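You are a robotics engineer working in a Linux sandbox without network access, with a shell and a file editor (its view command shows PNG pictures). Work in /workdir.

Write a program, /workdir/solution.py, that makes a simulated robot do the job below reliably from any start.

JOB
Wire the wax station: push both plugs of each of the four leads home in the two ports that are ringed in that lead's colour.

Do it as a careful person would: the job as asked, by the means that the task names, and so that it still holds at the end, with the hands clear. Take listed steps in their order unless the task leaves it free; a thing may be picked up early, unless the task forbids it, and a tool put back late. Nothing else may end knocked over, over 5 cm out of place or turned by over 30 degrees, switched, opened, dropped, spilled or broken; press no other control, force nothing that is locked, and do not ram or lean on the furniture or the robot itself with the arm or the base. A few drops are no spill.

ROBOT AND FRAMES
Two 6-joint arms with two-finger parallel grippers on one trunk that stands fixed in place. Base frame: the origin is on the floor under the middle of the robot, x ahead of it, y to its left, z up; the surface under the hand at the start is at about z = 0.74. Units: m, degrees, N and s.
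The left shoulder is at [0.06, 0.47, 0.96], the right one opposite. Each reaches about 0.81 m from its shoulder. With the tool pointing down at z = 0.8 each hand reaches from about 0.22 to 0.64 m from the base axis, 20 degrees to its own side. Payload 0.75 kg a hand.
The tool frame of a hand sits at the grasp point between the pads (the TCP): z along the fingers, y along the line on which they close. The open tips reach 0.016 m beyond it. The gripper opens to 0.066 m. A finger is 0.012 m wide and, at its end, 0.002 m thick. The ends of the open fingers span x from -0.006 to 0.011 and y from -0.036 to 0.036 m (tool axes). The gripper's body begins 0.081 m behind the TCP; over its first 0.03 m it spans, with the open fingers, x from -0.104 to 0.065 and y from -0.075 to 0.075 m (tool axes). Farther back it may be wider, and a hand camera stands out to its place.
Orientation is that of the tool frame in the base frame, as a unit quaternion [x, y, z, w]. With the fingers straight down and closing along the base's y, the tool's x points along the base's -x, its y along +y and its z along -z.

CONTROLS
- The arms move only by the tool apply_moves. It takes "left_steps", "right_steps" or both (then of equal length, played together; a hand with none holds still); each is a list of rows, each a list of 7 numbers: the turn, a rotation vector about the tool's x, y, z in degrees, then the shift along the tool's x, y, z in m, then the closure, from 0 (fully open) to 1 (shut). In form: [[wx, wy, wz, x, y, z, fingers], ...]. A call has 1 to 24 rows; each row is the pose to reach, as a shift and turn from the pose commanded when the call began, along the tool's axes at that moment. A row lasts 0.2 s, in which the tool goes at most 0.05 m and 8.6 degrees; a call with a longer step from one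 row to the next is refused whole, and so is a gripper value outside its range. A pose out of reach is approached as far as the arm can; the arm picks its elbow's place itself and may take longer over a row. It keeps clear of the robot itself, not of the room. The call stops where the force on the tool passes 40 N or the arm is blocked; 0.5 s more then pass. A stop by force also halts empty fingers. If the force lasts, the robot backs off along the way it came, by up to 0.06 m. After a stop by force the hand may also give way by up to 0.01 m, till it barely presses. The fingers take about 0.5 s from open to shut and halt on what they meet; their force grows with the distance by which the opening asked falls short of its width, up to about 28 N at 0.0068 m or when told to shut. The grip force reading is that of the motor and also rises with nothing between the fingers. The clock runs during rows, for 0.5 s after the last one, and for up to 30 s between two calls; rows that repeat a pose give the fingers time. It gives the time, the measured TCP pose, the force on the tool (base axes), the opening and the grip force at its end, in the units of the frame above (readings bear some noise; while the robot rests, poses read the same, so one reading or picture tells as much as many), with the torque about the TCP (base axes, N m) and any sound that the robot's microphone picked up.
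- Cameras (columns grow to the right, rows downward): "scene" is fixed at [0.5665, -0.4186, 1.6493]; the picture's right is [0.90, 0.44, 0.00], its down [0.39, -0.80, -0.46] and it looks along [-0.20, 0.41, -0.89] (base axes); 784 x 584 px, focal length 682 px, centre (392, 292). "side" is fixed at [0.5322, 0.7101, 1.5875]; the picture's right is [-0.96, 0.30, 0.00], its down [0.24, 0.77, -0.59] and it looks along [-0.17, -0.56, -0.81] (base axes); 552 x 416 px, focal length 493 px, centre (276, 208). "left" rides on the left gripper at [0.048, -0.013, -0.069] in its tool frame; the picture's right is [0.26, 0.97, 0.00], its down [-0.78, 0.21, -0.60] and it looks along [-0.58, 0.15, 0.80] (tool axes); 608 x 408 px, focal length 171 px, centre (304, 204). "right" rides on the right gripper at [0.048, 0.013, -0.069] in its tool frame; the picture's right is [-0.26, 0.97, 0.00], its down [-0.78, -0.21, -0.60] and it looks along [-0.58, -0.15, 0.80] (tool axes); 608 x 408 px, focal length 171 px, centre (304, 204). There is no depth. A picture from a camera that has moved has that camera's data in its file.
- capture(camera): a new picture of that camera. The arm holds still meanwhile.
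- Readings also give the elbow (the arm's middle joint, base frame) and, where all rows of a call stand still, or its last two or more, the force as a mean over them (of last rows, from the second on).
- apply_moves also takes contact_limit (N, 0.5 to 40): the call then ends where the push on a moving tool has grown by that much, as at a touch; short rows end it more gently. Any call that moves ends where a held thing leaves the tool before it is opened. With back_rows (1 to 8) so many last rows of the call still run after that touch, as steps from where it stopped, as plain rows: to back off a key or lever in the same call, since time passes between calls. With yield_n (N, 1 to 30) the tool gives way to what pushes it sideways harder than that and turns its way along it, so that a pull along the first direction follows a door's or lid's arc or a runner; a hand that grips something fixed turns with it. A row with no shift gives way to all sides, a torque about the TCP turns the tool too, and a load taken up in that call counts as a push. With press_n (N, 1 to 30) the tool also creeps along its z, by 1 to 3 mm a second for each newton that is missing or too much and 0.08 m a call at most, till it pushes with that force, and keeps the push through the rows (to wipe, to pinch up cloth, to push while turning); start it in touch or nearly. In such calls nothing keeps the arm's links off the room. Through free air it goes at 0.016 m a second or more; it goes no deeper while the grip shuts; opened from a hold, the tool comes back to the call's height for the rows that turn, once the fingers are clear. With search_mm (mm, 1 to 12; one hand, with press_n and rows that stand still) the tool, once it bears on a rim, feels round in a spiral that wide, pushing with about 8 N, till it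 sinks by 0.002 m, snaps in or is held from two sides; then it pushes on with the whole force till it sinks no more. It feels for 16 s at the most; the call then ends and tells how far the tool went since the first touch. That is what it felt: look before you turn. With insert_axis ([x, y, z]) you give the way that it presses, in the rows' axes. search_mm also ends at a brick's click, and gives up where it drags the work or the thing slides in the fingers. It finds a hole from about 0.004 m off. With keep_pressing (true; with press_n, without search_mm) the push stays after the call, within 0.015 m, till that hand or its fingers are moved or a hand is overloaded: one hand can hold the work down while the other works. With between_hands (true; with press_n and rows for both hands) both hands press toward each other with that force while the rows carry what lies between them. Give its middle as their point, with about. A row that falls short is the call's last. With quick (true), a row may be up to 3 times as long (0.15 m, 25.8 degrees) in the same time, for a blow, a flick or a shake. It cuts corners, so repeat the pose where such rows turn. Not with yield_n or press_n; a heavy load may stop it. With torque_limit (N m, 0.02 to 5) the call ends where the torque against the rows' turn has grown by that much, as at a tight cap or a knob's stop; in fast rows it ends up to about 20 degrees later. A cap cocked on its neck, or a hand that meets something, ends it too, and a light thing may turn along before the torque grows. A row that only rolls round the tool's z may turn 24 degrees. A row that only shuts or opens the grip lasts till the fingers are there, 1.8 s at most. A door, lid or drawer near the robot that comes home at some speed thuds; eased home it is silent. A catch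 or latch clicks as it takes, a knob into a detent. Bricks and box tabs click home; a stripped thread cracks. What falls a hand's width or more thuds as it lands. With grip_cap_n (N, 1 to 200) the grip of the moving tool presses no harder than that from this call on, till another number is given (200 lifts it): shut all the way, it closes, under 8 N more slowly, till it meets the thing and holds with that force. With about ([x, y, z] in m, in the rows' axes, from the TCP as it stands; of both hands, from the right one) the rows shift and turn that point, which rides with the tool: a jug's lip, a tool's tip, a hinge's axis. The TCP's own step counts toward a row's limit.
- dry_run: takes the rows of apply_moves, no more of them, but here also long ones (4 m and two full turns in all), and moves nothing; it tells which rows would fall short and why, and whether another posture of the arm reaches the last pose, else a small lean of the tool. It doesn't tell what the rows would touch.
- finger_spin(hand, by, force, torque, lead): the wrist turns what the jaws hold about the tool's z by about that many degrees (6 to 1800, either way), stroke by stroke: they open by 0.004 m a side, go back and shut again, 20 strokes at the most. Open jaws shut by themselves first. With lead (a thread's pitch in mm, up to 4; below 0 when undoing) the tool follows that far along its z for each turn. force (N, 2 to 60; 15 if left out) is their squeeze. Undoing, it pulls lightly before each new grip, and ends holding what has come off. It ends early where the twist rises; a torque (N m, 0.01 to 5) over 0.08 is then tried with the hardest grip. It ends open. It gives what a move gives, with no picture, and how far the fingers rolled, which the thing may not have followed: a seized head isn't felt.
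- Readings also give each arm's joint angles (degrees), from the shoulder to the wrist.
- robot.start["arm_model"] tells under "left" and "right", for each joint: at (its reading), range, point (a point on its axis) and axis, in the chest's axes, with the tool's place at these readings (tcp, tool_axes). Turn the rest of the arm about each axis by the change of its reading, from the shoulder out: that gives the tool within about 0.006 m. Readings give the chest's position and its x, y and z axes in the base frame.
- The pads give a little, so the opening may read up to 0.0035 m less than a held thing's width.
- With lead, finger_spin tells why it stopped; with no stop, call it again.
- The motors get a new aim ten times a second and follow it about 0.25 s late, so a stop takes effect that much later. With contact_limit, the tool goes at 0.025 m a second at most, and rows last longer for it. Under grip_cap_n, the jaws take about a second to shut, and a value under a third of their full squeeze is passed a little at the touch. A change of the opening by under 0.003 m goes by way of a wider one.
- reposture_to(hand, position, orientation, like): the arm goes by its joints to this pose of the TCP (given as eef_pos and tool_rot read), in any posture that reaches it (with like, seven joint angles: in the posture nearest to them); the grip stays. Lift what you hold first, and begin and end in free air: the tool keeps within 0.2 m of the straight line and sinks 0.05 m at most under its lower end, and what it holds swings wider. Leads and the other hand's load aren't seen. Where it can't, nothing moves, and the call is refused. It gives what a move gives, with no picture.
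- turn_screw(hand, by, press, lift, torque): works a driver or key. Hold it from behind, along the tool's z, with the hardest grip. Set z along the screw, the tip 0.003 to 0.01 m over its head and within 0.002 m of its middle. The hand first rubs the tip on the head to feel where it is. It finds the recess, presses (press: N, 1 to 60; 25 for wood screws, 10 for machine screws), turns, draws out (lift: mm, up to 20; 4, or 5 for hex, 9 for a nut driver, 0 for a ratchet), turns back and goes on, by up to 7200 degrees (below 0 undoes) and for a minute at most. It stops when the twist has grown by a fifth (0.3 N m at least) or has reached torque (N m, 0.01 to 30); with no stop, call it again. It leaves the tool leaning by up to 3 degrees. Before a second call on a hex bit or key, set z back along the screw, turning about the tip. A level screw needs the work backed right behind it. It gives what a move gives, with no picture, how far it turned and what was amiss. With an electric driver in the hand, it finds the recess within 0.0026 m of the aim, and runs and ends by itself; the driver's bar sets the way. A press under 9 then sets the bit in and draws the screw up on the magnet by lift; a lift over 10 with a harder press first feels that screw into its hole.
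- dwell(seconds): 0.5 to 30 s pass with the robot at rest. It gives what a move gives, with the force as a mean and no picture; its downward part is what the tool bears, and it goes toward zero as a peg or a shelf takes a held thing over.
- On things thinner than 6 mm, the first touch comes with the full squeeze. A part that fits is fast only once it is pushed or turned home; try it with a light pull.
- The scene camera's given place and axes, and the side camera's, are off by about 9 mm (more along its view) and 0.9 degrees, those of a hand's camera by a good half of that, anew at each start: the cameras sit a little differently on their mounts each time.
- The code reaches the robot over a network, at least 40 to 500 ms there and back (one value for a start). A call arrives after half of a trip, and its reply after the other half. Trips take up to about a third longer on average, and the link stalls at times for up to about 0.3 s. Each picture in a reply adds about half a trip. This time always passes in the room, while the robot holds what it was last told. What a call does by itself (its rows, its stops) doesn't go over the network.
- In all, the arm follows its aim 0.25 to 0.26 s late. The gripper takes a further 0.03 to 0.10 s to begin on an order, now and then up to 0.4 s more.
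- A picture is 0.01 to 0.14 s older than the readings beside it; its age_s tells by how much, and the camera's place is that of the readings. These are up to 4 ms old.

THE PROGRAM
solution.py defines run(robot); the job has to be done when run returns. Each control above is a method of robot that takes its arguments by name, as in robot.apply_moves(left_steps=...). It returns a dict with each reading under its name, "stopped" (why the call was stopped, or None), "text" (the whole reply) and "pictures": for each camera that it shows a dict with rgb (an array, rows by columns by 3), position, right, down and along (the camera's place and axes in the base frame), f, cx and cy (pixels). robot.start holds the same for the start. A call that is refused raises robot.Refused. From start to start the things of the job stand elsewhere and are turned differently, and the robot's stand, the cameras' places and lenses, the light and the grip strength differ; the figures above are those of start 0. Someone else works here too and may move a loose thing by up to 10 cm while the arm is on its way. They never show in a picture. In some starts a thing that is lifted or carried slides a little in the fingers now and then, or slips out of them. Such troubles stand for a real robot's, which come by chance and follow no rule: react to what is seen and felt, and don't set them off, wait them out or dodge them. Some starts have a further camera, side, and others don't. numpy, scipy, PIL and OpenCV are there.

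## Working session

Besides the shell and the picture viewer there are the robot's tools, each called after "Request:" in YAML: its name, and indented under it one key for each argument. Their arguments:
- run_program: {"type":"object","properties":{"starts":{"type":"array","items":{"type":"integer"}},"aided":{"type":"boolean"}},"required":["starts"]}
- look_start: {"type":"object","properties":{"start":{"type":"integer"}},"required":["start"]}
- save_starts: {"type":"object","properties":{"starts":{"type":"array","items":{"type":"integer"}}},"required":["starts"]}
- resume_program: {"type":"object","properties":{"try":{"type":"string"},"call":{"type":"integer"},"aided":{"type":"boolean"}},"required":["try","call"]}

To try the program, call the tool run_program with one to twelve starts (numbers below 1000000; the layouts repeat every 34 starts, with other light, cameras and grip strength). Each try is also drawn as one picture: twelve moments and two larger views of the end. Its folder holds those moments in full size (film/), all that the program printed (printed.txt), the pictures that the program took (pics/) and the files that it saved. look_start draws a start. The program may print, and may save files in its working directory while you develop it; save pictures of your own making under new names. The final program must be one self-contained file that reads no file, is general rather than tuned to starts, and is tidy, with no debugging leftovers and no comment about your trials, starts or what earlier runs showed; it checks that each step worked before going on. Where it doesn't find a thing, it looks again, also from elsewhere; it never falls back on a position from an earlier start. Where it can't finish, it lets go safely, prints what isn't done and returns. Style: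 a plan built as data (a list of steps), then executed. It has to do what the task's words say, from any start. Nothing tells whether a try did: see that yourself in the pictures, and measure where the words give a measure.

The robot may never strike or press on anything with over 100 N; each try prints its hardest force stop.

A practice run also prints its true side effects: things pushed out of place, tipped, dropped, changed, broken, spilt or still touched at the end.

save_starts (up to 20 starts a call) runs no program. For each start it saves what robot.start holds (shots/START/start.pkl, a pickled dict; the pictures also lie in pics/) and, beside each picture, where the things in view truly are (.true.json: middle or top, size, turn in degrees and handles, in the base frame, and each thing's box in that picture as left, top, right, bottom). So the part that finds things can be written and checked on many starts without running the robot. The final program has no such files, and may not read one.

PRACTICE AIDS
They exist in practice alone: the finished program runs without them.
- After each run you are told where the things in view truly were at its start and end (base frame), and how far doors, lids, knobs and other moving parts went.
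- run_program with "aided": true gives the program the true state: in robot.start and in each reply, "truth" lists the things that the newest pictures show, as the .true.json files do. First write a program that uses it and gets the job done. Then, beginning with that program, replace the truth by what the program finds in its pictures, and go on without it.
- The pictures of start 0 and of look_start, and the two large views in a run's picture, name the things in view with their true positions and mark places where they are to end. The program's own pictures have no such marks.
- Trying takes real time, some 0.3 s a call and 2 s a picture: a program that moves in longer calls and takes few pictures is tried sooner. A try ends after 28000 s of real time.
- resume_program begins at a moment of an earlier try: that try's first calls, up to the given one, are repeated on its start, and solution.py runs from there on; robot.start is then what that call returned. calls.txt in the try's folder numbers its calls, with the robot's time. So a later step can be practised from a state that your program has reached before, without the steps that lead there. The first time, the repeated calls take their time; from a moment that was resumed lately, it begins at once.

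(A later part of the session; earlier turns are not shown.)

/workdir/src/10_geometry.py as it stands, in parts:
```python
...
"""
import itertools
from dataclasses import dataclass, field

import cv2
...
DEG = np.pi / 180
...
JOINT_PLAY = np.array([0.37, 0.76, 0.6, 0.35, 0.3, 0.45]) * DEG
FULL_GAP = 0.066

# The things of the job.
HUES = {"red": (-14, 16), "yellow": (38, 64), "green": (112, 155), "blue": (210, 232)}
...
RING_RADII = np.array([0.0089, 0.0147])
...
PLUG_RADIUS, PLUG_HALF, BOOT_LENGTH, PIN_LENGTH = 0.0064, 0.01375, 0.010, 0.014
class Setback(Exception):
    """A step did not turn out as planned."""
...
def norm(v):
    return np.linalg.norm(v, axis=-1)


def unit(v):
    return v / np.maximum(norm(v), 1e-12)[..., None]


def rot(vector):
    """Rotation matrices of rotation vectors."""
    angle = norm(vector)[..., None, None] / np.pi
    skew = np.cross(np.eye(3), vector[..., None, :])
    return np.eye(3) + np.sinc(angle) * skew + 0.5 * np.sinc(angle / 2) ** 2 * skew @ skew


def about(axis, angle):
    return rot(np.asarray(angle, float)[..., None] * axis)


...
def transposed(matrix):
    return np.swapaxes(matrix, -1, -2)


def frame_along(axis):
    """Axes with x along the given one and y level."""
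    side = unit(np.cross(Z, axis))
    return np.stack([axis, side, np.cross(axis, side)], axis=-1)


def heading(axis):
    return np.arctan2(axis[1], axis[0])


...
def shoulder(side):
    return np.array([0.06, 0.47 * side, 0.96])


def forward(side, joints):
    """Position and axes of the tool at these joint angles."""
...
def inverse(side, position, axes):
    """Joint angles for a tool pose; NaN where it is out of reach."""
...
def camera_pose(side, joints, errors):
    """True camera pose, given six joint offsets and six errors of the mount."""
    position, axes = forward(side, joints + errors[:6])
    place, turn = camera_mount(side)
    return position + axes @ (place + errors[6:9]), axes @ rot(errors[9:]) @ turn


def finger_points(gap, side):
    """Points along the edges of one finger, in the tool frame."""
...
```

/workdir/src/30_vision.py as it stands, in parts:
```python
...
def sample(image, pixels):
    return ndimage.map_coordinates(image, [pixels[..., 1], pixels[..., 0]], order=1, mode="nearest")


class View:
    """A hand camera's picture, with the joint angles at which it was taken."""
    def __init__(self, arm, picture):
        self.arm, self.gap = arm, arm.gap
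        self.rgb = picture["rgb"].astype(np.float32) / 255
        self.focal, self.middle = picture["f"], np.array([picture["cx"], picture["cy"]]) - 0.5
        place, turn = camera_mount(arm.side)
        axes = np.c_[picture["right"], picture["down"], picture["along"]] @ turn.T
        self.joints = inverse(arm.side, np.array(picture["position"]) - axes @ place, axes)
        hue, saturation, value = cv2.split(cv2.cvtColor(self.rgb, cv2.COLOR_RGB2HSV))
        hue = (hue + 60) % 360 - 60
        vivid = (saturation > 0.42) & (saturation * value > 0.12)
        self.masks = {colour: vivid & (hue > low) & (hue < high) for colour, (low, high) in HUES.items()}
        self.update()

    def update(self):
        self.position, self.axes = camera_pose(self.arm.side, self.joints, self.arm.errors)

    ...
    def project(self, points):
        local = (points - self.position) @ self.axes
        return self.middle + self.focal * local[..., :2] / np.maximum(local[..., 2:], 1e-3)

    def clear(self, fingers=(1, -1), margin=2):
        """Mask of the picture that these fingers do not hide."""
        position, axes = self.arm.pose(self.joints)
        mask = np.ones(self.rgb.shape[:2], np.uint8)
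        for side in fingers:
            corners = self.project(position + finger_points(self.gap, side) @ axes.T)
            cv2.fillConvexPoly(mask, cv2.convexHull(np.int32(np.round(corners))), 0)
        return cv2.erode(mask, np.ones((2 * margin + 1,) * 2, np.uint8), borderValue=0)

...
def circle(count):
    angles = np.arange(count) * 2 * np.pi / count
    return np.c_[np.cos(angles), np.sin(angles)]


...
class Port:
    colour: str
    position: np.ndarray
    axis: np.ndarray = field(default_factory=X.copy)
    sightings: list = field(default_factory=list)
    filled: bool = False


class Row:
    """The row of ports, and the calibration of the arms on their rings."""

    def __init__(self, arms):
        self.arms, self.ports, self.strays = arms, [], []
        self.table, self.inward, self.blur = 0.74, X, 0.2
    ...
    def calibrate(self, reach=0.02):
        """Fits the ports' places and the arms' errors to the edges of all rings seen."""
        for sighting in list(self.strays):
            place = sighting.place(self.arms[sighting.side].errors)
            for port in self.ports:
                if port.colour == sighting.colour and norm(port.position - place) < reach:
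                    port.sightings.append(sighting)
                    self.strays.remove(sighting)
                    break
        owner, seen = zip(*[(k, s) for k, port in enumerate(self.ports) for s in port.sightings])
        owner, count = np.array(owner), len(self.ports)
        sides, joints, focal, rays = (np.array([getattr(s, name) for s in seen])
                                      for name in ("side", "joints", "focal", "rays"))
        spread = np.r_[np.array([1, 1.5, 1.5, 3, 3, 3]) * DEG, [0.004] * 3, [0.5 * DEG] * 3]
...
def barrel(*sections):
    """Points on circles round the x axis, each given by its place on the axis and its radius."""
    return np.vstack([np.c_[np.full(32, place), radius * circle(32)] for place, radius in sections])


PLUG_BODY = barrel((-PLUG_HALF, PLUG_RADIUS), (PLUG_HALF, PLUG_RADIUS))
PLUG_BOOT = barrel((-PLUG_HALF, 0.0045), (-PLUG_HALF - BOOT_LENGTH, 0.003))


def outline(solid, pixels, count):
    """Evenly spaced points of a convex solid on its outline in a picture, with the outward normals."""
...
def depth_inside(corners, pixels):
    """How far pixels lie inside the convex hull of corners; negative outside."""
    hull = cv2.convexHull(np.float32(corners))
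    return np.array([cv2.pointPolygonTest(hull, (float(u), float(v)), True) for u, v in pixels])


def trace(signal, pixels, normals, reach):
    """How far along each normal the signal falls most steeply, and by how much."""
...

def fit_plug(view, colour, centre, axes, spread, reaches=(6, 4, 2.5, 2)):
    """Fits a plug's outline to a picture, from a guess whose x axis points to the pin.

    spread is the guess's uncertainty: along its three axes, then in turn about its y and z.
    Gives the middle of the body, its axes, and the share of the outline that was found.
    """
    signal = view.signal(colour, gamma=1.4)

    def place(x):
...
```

```bash
cd /workdir; python3 - <<'E'
s=open('/workdir/src/10_geometry.py').read()
s=s.replace("FULL_GAP = 0.066\n","JOINT_STIFFNESS = np.array([85, 220, 240, 60, 130, 30.0])\nFULL_GAP = 0.066\n")
s=s.replace("import itertools\n","import itertools\nfrom collections import Counter\n")
s=s.replace("from dataclasses import dataclass, field\n","from dataclasses import dataclass, field, replace\n")
open('/workdir/src/10_geometry.py','w').write(s)
E
cat > src/20_arm.py <<'E'


# ---------------------------------------------------------------- the arms

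def strides(side, joints):
    """Size of each step of a joint path, as a share of what one row may cover."""
    positions, axes = forward(side, joints)
    turns = Rotation.from_matrix(transposed(axes[:-1]) @ axes[1:]).magnitude()
    return np.maximum(norm(np.diff(positions, axis=0)) / 0.05, turns / (8.6 * DEG)) + 1e-9


def resample(path, way, marks):
    return np.array([np.interp(marks, way, column) for column in path.T]).T


class Arm:
    """One arm, with its calibration and a model of its soft joints.

    Friction makes each joint trail its command by its play, against the sense of its last motion.
    What is left over is learned as the sag.
    """

    def __init__(self, robot, side):
        self.robot, self.side, self.name = robot, side, NAMES[side]
        self.errors = np.zeros(12)
        self.sense, self.sag = np.zeros(6), np.zeros(6)
        self.closure = 0.0
        self.read(robot.start)
        self.aim = self.joints

    def read(self, reply):
        axes = Rotation.from_quat(reply[f"{self.name}_tool_rot"]).as_matrix()
        self.joints = inverse(self.side, np.array(reply[f"{self.name}_eef_pos"]), axes)
        self.gap = reply[f"{self.name}_finger_gap"]

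    def pose(self, joints=None):
        """True tool pose at these joint readings, or at the present ones."""
        return forward(self.side, (self.joints if joints is None else joints) + self.errors[:6])

    def solve(self, position, axes):
        """Joint readings at which the tool truly has this pose."""
        return inverse(self.side, position, axes) - self.errors[:6]

    def look(self):
        view = View(self, self.robot.capture(camera=self.name)["pictures"][self.name])
        self.joints = view.joints
        return view

    def send(self, aims, gap=None):
        """Commands these joint angles in turn, while the fingers go to the gap. Gives what was heard."""
        if not np.isfinite(aims).all():
            raise Setback(f"out of the {self.name} arm's reach")
        closure = self.closure if gap is None else 1 - gap / FULL_GAP
        path = np.vstack([self.aim, aims])
        way = np.r_[0, np.cumsum(np.ceil(strides(self.side, path) / 0.95))]
        path = resample(path, way, np.arange(1, way[-1] + 1))
        closures = np.interp(np.arange(1, len(path) + 1), [0, max(len(path) - 2, 1)], [self.closure, closure])
        heard = ""
        for first in range(0, len(path), 24):
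            part = slice(first, first + 24)
            origin, start = forward(self.side, self.aim)
            positions, axes = forward(self.side, path[part])
            turns = Rotation.from_matrix(start.T @ axes).as_rotvec(degrees=True)
            rows = np.c_[turns, (positions - origin) @ start, closures[part]]
            reply = self.robot.apply_moves(**{f"{self.name}_steps": rows.tolist()})
            self.read(reply)
            self.aim, self.closure = path[part][-1], closures[part][-1]
            heard += str(reply.get("heard") or "")
            if reply["stopped"]:
                self.aim, self.sag = self.joints, np.zeros(6)
                raise Setback(f"the {self.name} arm {reply['stopped']}")
        return heard

    def follow(self, path, gap=None, pace=0.85, free=True):
        """Moves along a joint path, leading each joint by its play. In free air it learns the sag."""
        path = np.vstack([self.joints, path])
        if not np.isfinite(path).all():
            raise Setback(f"out of the {self.name} arm's reach")
        way = np.r_[0, np.cumsum(strides(self.side, path))]
        speeds = np.r_[0.5, np.ones(max(int(way[-1] / pace - 0.7), 0)), 0.7, 0.35, 0.15, 0]
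        aims, anchor = [], self.joints
        for joints in resample(path, way, way[-1] * np.cumsum(speeds) / speeds.sum()):
            moved = abs(joints - anchor) > 0.1 * DEG
            self.sense = np.where(moved, np.sign(joints - anchor), self.sense)
            anchor = np.where(moved, joints, anchor)
            aims.append(joints + self.sense * JOINT_PLAY + self.sag)
        self.send(aims, gap)
        if free:
            self.sag = self.sag + 0.6 * (path[-1] - self.joints)

    def shift(self, offset, pace=0.3):
        position, axes = self.pose()
        self.follow(self.solve(position + np.linspace(0, 1, 6)[1:, None] * offset, axes), pace=pace, free=False)

    def senses(self, position, axes, onward):
        return np.sign(self.solve(position + 0.01 * onward, axes) - self.solve(position, axes))

    def settle(self, position, axes, onward, within):
        """Comes to rest at a nearby pose, every joint already leaning the way the tool goes next."""
        goal, sense = self.solve(position, axes), self.senses(position, axes, onward)
        run_up = np.array([-0.5, -0.5, -0.3, -0.12, 0, 0, 0])[:, None] * DEG
        lean = np.array([-1, -1, 1, 1, 1, 1, 1])[:, None] * JOINT_PLAY
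        for _ in range(3):
            aims = goal + sense * (run_up + lean) + self.sag
            self.send(np.vstack([(self.aim + aims[0]) / 2, aims]))
            self.sense, self.sag = sense, self.sag + 0.8 * (goal - self.joints)
            if norm(np.cross(position - self.pose()[0], onward)) < within:
                return

    def advance(self, position, axes, onward, force=0.0, rows=2):
        """Goes on to a pose and pushes there along onward, without drifting sideways."""
        goal = self.solve(position, axes)
        lever = (self.pose(goal + 1e-6 * np.eye(6))[0] - position) / 1e-6
        self.sense = self.senses(position, axes, onward)
        aim = goal + self.sag + self.sense * JOINT_PLAY * (0.7 if force else 1) + force * lever @ onward / JOINT_STIFFNESS
        return self.send(self.aim + np.r_[np.linspace(0, 1, rows + 1)[1:], 1][:, None] * (aim - self.aim))

    def relax(self):
        self.send(np.tile(self.joints + self.sag, (2, 1)))

    def grip(self, gap):
        self.send(np.tile(self.aim, (3, 1)), gap)
E
python3 - <<'E'
s=open('/workdir/src/30_vision.py').read()
a=s.index('def fit_plug(')
s=s[:a]+'''def robust_step(x, slope, miss, trust, reach):
    """Gauss-Newton step on edge distances in pixels, for unknowns with a standard normal prior."""
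    weight = trust / (1 + (miss / (0.3 * reach)) ** 2) ** 2
    return x + np.linalg.solve(slope * weight @ slope.T + np.eye(len(x)), slope * weight @ miss - x)


@dataclass(eq=False)
class Plug:
    """The middle of a plug's body, and its axes with x towards the pin."""
    colour: str
    centre: np.ndarray
    axes: np.ndarray
    fresh: bool = True

    def moved(self, position, axes):
        return Plug(self.colour, position + axes @ self.centre, axes @ self.axes)

    def seen_from(self, position, axes):
        return self.moved(-axes.T @ position, axes.T)

    def points(self, solid):
        return self.centre + solid @ self.axes.T

    def front(self):
        return self.centre + PLUG_HALF * self.axes[:, 0]


def fit_plug(view, guess, spread, clear, starts=((0, 0, 0, 0, 0),), reaches=(6, 4, 2.5, 2, 2)):
    """Fits a plug's outline to the clear part of a picture; gives it and the share of outline found.

    spread is the uncertainty of the guess: along its three axes, then in turn about its y and z.
    starts are the departures from the guess, in the same terms, from which the fit is tried.
    """
    signal, spread = view.signal(guess.colour, gamma=1.4), np.array(spread)

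    def place(x):
        return Plug(guess.colour, (x * spread)[:3], rot(np.r_[0, (x * spread)[3:]])).moved(guess.centre, guess.axes)

    def show(x, solid):
        return view.project(place(x).points(solid))

    def fit(x):
        for reach in reaches:
            body, boot = show(x, PLUG_BODY), show(x, PLUG_BOOT)
            (on_body, body_out), (on_boot, boot_out) = outline(PLUG_BODY, body, 64), outline(PLUG_BOOT, boot, 24)
            keep = np.r_[depth_inside(boot, show(x, on_body)) < -1.5,
                         (depth_inside(body, show(x, on_boot)) < -1.5) & (on_boot[:, 0] > PLUG_BOOT[-1, 0] + 0.001)]
            points, normals = np.r_[on_body, on_boot], np.r_[body_out, boot_out]
            keep &= sample(clear, show(x, points)) > 0
            if keep.sum() < 20:
                return -np.inf, 0.0, x
            points, normals = points[keep], normals[keep]
            offset, strength = trace(signal, show(x, points), normals, reach)
            edges, trust = show(x, points) + offset[:, None] * normals, np.clip(strength / 0.04 - 0.5, 0, 1)
            for _ in range(3):
                pixels = show(x, points)
                miss = ((edges - pixels) * normals).sum(axis=1)
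                slope = np.array([((show(x + 1e-3 * e, points) - pixels) * normals).sum(axis=1) for e in np.eye(5)])
                x = robust_step(x, slope * 1e3, miss, trust, reach)
        found = float(np.mean(trust * np.exp(-(miss / 1.2) ** 2)))
        return found - 0.004 * x @ x, found, x

    _, found, x = max((fit(np.array(start) / spread) for start in starts), key=lambda result: result[0])
    return place(x), found


def ring_offset(view, port, clear):
    """How far a port truly lies from its reckoned place, within its face, from the arcs in view."""
    across = frame_along(port.axis)[:, 1:].T
    spokes = np.r_[circle(48), circle(48)] @ across
    radii, outward = np.repeat(RING_RADII, 48)[:, None], np.repeat([-1e-4, 1e-4], 48)[:, None]
    points = port.position + radii * spokes
    pixels = view.project(points)
    tangent = view.project(points + 1e-4 * np.cross(port.axis, spokes)) - pixels
    normals = unit(tangent[:, ::-1] * [1, -1])
    normals *= np.sign(((view.project(points + outward * spokes) - pixels) * normals).sum(axis=1))[:, None]
    offset, strength = trace(view.signal(port.colour), pixels, normals, 4)
    trust = np.clip(strength / 0.02 - 0.5, 0, 1) * (sample(clear, pixels) > 0)
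    slope = np.array([((view.project(points + 0.001 * way) - pixels) * normals).sum(axis=1) for way in across])
    x = np.zeros(2)
    for reach in (8, 5, 3, 2, 2):
        x = robust_step(x, slope, offset - x @ slope, trust, reach)
    return 0.001 * x @ across
'''
s=s.replace('''    def clear(self, fingers=(1, -1), margin=2):
        """Mask of the picture that these fingers do not hide."""
        position, axes = self.arm.pose(self.joints)
        mask = np.ones(self.rgb.shape[:2], np.uint8)
        for side in fingers:
            corners = self.project(position + finger_points(self.gap, side) @ axes.T)
            cv2.fillConvexPoly(mask, cv2.convexHull(np.int32(np.round(corners))), 0)
''','''    def clear(self, fingers=(1, -1), plugs=(), margin=2):
        """Mask of the part of the picture that these fingers and plugs do not hide."""
        position, axes = self.arm.pose(self.joints)
        mask = np.zeros(self.rgb.shape[:2], np.uint8)
        mask[1:-1, 1:-1] = 1
        solids = [position + finger_points(self.gap, side) @ axes.T for side in fingers]
        solids += [points for points in (plug.points(PLUG_WHOLE) for plug in plugs)
                   if ((points - self.position) @ self.axes[:, 2]).min() > 0.01]
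        for points in solids:
            cv2.fillConvexPoly(mask, cv2.convexHull(np.int32(np.round(self.project(points)))), 0)
''')
s=s.replace("np.uint8), borderValue=0)","np.uint8))")
s=s.replace('''(-PLUG_HALF - BOOT_LENGTH, 0.003))
''','''(-PLUG_HALF - BOOT_LENGTH, 0.003))
PLUG_WHOLE = np.vstack([PLUG_BODY, PLUG_BOOT, barrel((PLUG_HALF + PIN_LENGTH, 0.002))])
''')
s=s.replace('''    filled: bool = False

''','''    filled: bool = False

    def plug(self, depth=0.0, roll=0.0):
        """A plug in line with the port, its front at this depth behind the face."""
        return Plug(self.colour, self.position + (depth - PLUG_HALF) * self.axis,
                    frame_along(self.axis) @ about(X, roll))

''')
s=s.replace("if port.colour == sighting.colour and norm","if port.colour == sighting.colour and not port.filled and norm")
s=s.replace("        self.update()\n\n    def update(self):\n        self.position, self.axes = camera_pose(self.arm.side, self.joints, self.arm.errors)","        self.position, self.axes = camera_pose(arm.side, self.joints, arm.errors)")
open('/workdir/src/30_vision.py','w').write(s)
E
cat > src/40_table.py <<'E'


# ---------------------------------------------------------------- the table

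def patch(along, across):
    """Points that fill a rectangle given in millimetres, on both sides of a plug's axis."""
    half = np.array(list(itertools.product(*(np.arange(a, b + 0.1, 1.5) for a, b in (along, across))))) / 1000
    return np.r_[half, half * [1, -1]]


# Where a plug lying along x shows its colour from above, and where it does not.
PLUG_PATTERN = [(patch((-12, 12), (1.5, 4.5)), 1.0), (patch((-25, -16), (0.75, 0.75)), 0.35),
                (patch((17, 23), (1.5, 4.5)), -0.35), (patch((-12, 12), (10.5, 12)), -0.5),
                (patch((-23, -18.5), (6.5, 8)), -0.2)]


class Table:
    """What lies on the table: a map of the leads' colours from above, and the loose plugs."""
    CELL, CORNER, SHAPE = 0.0015, np.array([0.14, -0.81]), (380, 1080)

    def __init__(self, row):
        self.row, self.plugs = row, []
        self.cover = {colour: np.zeros(self.SHAPE, np.float32) for colour in HUES}

    def read(self, layer, places):
        return sample(layer, ((places[..., :2] - self.CORNER) / self.CELL)[..., ::-1])

    def others(self, colour):
        return np.max([layer for name, layer in self.cover.items() if name != colour], axis=0)

    def blocks(self):
        """The devices, seated plugs and the robot's stand, as (origin, axes, low corner, high corner)."""
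        ports = self.row.ports
        blocks = [(np.zeros(3), np.eye(3), (-0.3, -0.8, 0.7), (0.175, 0.8, 0.833))]
        blocks += [(shoulder(side), np.eye(3), (-width, -width, -0.2), (width, width, top))
                   for side in NAMES for width, top in ((0.118, -0.105), (0.07, 0.08))]
        if not ports:
            return blocks + [(np.zeros(3), np.eye(3), (0.46, -0.8, 0.7), (0.8, 0.8, 0.92))]
        for port in ports:
            place = port.position, frame_along(port.axis)
            blocks.append((*place, (0, -0.049, -0.1), (0.12, 0.049, 0.042)))
            if min(norm(port.position - end.position) for end in (ports[0], ports[-1])) < 0.08:
                blocks.append((*place, (0.014, -0.04, -0.1), (0.12, 0.04, 0.125)))
            if port.filled:
                blocks.append((*place, (-0.05, -0.008, -0.012), (0, 0.008, 0.008)))
        return blocks

    def clearance(self, points):
        """Least distance of each set of points from all that stands fixed, the table aside."""
        least = np.inf
        for origin, axes, low, high in self.blocks():
            local = (points - origin) @ axes
            beyond = np.maximum(low - local, local - high)
            least = np.minimum(least, (norm(beyond.clip(0)) + beyond.max(axis=-1).clip(max=0)).min(axis=-1))
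        return least

    def study(self, view):
        """Brings the map and the list of loose plugs up to date where the picture shows the table."""
        level = self.row.table + PLUG_RADIUS
        cells = self.CORNER + self.CELL * np.moveaxis(np.indices(self.SHAPE), 0, -1)
        near = norm(cells - view.position[:2]) < 1.1 * (view.position[2] - level)
        points = np.c_[cells[near], np.full(near.sum(), level)]
        clear = view.clear(plugs=[port.plug() for port in self.row.ports if port.filled])
        pixels = view.project(points)
        shown = (sample(clear, pixels) > 0) & (self.clearance(points[:, None]) > 0)
        seen = np.zeros(self.SHAPE, bool)
        seen[near] = shown
        for colour, mask in view.masks.items():
            self.cover[colour][seen] = sample(np.float32(mask), pixels[shown])
        found = [plug for colour in HUES for plug in self.find_plugs(view, clear, colour, seen)]
        kept = [plug for plug in self.plugs
                if not sample(clear, view.project(plug.points(PLUG_WHOLE))).all()
                or not self.read(np.float32(near), plug.points(PLUG_WHOLE)).all()]
        self.plugs = []
        for plug in found + kept:
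            same = [other for other in self.plugs if other.colour == plug.colour]
            wanted = sum(port.colour == plug.colour and not port.filled for port in self.row.ports)
            if len(same) < wanted and all(norm(other.centre - plug.centre) > 0.012 + 0.03 * (plug in kept) for other in same):
                self.plugs.append(plug)

    def find_plugs(self, view, clear, colour, seen):
        """Plugs of one colour in the part of the map just seen, the surest first."""
        own = self.cover[colour] * seen
        body = np.maximum(own, 0.7 * self.others(colour))
        thick = (cv2.blur(own, (7, 7)) > 0.72)
        labels, count = ndimage.label(thick)
        turns = about(Z, np.arange(36) * 10 * DEG)
        nudges = np.array(list(itertools.product(np.arange(-9, 10, 1.5) / 1000, repeat=2)))
        found = []
        for cell in ndimage.center_of_mass(thick, labels, range(1, count + 1)):
            middles = self.CORNER + self.CELL * np.array(cell) + nudges
            score = sum(weight * self.read(body if weight > 0 else own,
                                           middles[:, None, None] + points @ transposed(turns[:, :2, :2])).mean(axis=-1)
                        for points, weight in PLUG_PATTERN)
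            where, turn = np.unravel_index(score.argmax(), score.shape)
            if score.max() > 0.85:
                guess = Plug(colour, np.r_[middles[where], self.row.table + PLUG_RADIUS], turns[turn])
                plug, share = fit_plug(view, guess, (0.003, 0.003, 0.002, 0.06, 0.12), clear, reaches=(3, 2, 2))
                if share > 0.4:
                    found.append((share + score.max(), plug))
        return [plug for _, plug in sorted(found, key=lambda pair: -pair[0])]

    def crowding(self, plug, points, layer):
        """Share of these points, given in a plug's own axes, at which the layer shows something."""
        turn = about(Z, heading(plug.axes[:, 0]))[:2, :2]
        return float(self.read(layer, plug.centre[:2] + points @ turn.T).mean())
E
```

```text
(no output)
```

```bash
cd /workdir; ls; ls src dev runs; wc -l src/*.py; cat src/10_geometry.py
```

```text
dev
pics
runs
shots
solution.py
src
start0
dev:
V_005_start0.pkl
V_005_start12.pkl
V_xc.pkl
V_xj.pkl
V_xm.pkl
a.png
ba.py
ba2.py
base.py
c1.py
cal_005_start0.pkl
cal_005_start12.pkl
cal_xc.pkl
cal_xj.pkl
cal_xm.pkl
design.py
exp1.py
exp2.py
exp3.py
g1.py
g2.py
g3.py
g4.py
grid.py
hook.py
k1.py
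k2.py
k3.py
k4.py
k5.py
lg.py
lib.py
m1.png
m2.png
m3.png
mk.sh
mont.py
resume.py
t1.py
t2.py
t3.py
t4.py
t5.py
t6.py
vis.py

runs:
003_start0
004_start0
005_start0
005_start12
006_start0
007_start0
008_start0
009_start0
010_start0

src:
10_geometry.py
20_arm.py
30_vision.py
40_table.py
  154 src/10_geometry.py
  122 src/20_arm.py
  324 src/30_vision.py
  106 src/40_table.py
  706 total
"""Wires the wax station: puts both plugs of each lead into the two ports ringed in its colour.

The hand cameras first survey the ports; the rings serve as the target on which both arms and both
cameras are calibrated.  Then, plug by plug, the table is scanned, a list of steps is planned, and
the steps are carried out and checked.  Lengths are in metres, angles in radians.
"""
import itertools
from collections import Counter
from dataclasses import dataclass, field, replace

import cv2
import numpy as np
from scipy import ndimage
from scipy.optimize import least_squares
from scipy.spatial.transform import Rotation

X, Y, Z = np.eye(3)
DEG = np.pi / 180

# The arms: +1 stands for the left one, -1 for the right one.
NAMES = {1: "left", -1: "right"}
UPPER_ARM, FOREARM, HAND = np.array([0.05955, 0.0, 0.3]), 0.3, 0.1997
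JOINT_MIN = np.array([-170, -98, 20, -120, 10, -171]) * DEG
JOINT_MAX = np.array([170, 66, 170, 120, 120, 171]) * DEG
JOINT_PLAY = np.array([0.37, 0.76, 0.6, 0.35, 0.3, 0.45]) * DEG
JOINT_STIFFNESS = np.array([85, 220, 240, 60, 130, 30.0])
FULL_GAP = 0.066

# The things of the job.
HUES = {"red": (-14, 16), "yellow": (38, 64), "green": (112, 155), "blue": (210, 232)}
TINTS = {"red": (1, -0.5, -0.5), "yellow": (0.5, 0.5, -1), "green": (-0.5, 1, -0.5), "blue": (-1, 0, 1)}
RING_RADII = np.array([0.0089, 0.0147])
PORT_HEIGHT = 0.0455
PLUG_RADIUS, PLUG_HALF, BOOT_LENGTH, PIN_LENGTH = 0.0064, 0.01375, 0.010, 0.014


class Setback(Exception):
    """A step did not turn out as planned."""


# ---------------------------------------------------------------- geometry

def norm(v):
    return np.linalg.norm(v, axis=-1)


def unit(v):
    return v / np.maximum(norm(v), 1e-12)[..., None]


def rot(vector):
    """Rotation matrices of rotation vectors."""
    angle = norm(vector)[..., None, None] / np.pi
    skew = np.cross(np.eye(3), vector[..., None, :])
    return np.eye(3) + np.sinc(angle) * skew + 0.5 * np.sinc(angle / 2) ** 2 * skew @ skew


def about(axis, angle):
    return rot(np.asarray(angle, float)[..., None] * axis)


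def apply(matrix, vector):
    return np.einsum("...ij,...j->...i", matrix, vector)


def transposed(matrix):
    return np.swapaxes(matrix, -1, -2)


def frame_along(axis):
    """Axes with x along the given one and y level."""
    side = unit(np.cross(Z, axis))
    return np.stack([axis, side, np.cross(axis, side)], axis=-1)


def heading(axis):
    return np.arctan2(axis[1], axis[0])


def attitude(yaw, tilt, roll=0.0):
    """Tool axes with the fingers down, tilted forward along the heading and rolled about it."""
    return about(Z, yaw) @ about(X, roll) @ about(Y, np.pi - np.asarray(tilt))


def shoulder(side):
    return np.array([0.06, 0.47 * side, 0.96])


def forward(side, joints):
    """Position and axes of the tool at these joint angles."""
    q = np.moveaxis(joints, -1, 0)
    upper = about(Z, q[0]) @ about(Y, q[1])
    fore = upper @ about(Y, q[2])
    tool = fore @ about(Z, q[3]) @ about(Y, q[4]) @ about(Z, q[5])
    return shoulder(side) + upper @ UPPER_ARM + FOREARM * fore[..., 2] + HAND * tool[..., 2], tool


def inverse(side, position, axes):
    """Joint angles for a tool pose; NaN where it is out of reach."""
    wrist = position - HAND * axes[..., 2] - shoulder(side)
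    upper, crank = norm(UPPER_ARM), np.arctan2(UPPER_ARM[0], UPPER_ARM[2])
    cosine = (norm(wrist) ** 2 - upper ** 2 - FOREARM ** 2) / (2 * upper * FOREARM)
    bend = np.arccos(np.where(abs(cosine) <= 1, cosine, np.nan))
    waist = np.arctan2(wrist[..., 1], wrist[..., 0])
    lean = (np.arctan2(norm(wrist[..., :2]), wrist[..., 2])
            - np.arctan2(FOREARM * np.sin(bend), upper + FOREARM * np.cos(bend)))
    m = transposed(about(Z, waist) @ about(Y, lean + bend)) @ axes
    return np.stack([waist, lean - crank, bend + crank, np.arctan2(m[..., 1, 2], m[..., 0, 2]),
                     np.arccos(np.clip(m[..., 2, 2], -1, 1)), np.arctan2(m[..., 2, 1], -m[..., 2, 0])], axis=-1)


def joint_margin(joints):
    """Least distance of any joint from the ends of its working range; negative if out of reach."""
    return np.nan_to_num(np.minimum(joints - JOINT_MIN, JOINT_MAX - joints).min(axis=-1), nan=-1.0)


def camera_mount(side):
    """Position and axes (right, down, along) of a hand's camera in the tool frame."""
    along = unit(np.array([-0.577, 0.1528 * side, 0.8023]))
    right = unit(np.cross(along, Z))
    return np.array([0.0478, -0.0127 * side, -0.0695]), np.c_[right, np.cross(along, right), along]


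def camera_pose(side, joints, errors):
    """True camera pose, given six joint offsets and six errors of the mount."""
    position, axes = forward(side, joints + errors[:6])
    place, turn = camera_mount(side)
    return position + axes @ (place + errors[6:9]), axes @ rot(errors[9:]) @ turn


def finger_points(gap, side):
    """Points along the edges of one finger, in the tool frame."""
    sections = np.array([[0.016, -0.003, 0.0085, 0.0, 0.002], [0.0, -0.009, 0.0136, 0.0017, 0.009],
                         [-0.02, -0.0166, 0.02, 0.0038, 0.02], [-0.045, -0.026, 0.028, 0.0064, 0.027],
                         [-0.08, -0.02, 0.02, 0.01, 0.027]])
    levels = np.array([16, 8, 0, -10, -20, -32, -45, -57, -68, -80]) / 1000
    z, front, back, inner, outer = (np.interp(-levels, -sections[:, 0], column) for column in sections.T)
    return np.vstack([np.c_[x, side * (gap / 2 + y), z] for x in (front, back) for y in (inner, outer)])


def block_points(*spans):
    """Points along the edges of a block."""
    grid = np.array(list(itertools.product(*(np.linspace(a, b, int((b - a) / 0.025) + 2) for a, b in spans))))
    return grid[np.isclose(grid[..., None], spans).any(axis=-1).sum(axis=-1) >= 2]


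PALM = np.vstack([block_points((-0.035, 0.025), (-0.076, 0.076), (-0.098, -0.078)),
                  block_points((0.04, 0.065), (-0.026, 0.026), (-0.092, -0.068)),
                  block_points((-0.105, -0.055), (-0.032, 0.032), (-0.135, -0.095)),
                  block_points((-0.035, 0.02), (-0.03, 0.03), (-0.2, -0.13))])


def hand_points(gap):
    return np.vstack([finger_points(gap, 1), finger_points(gap, -1), PALM])
```

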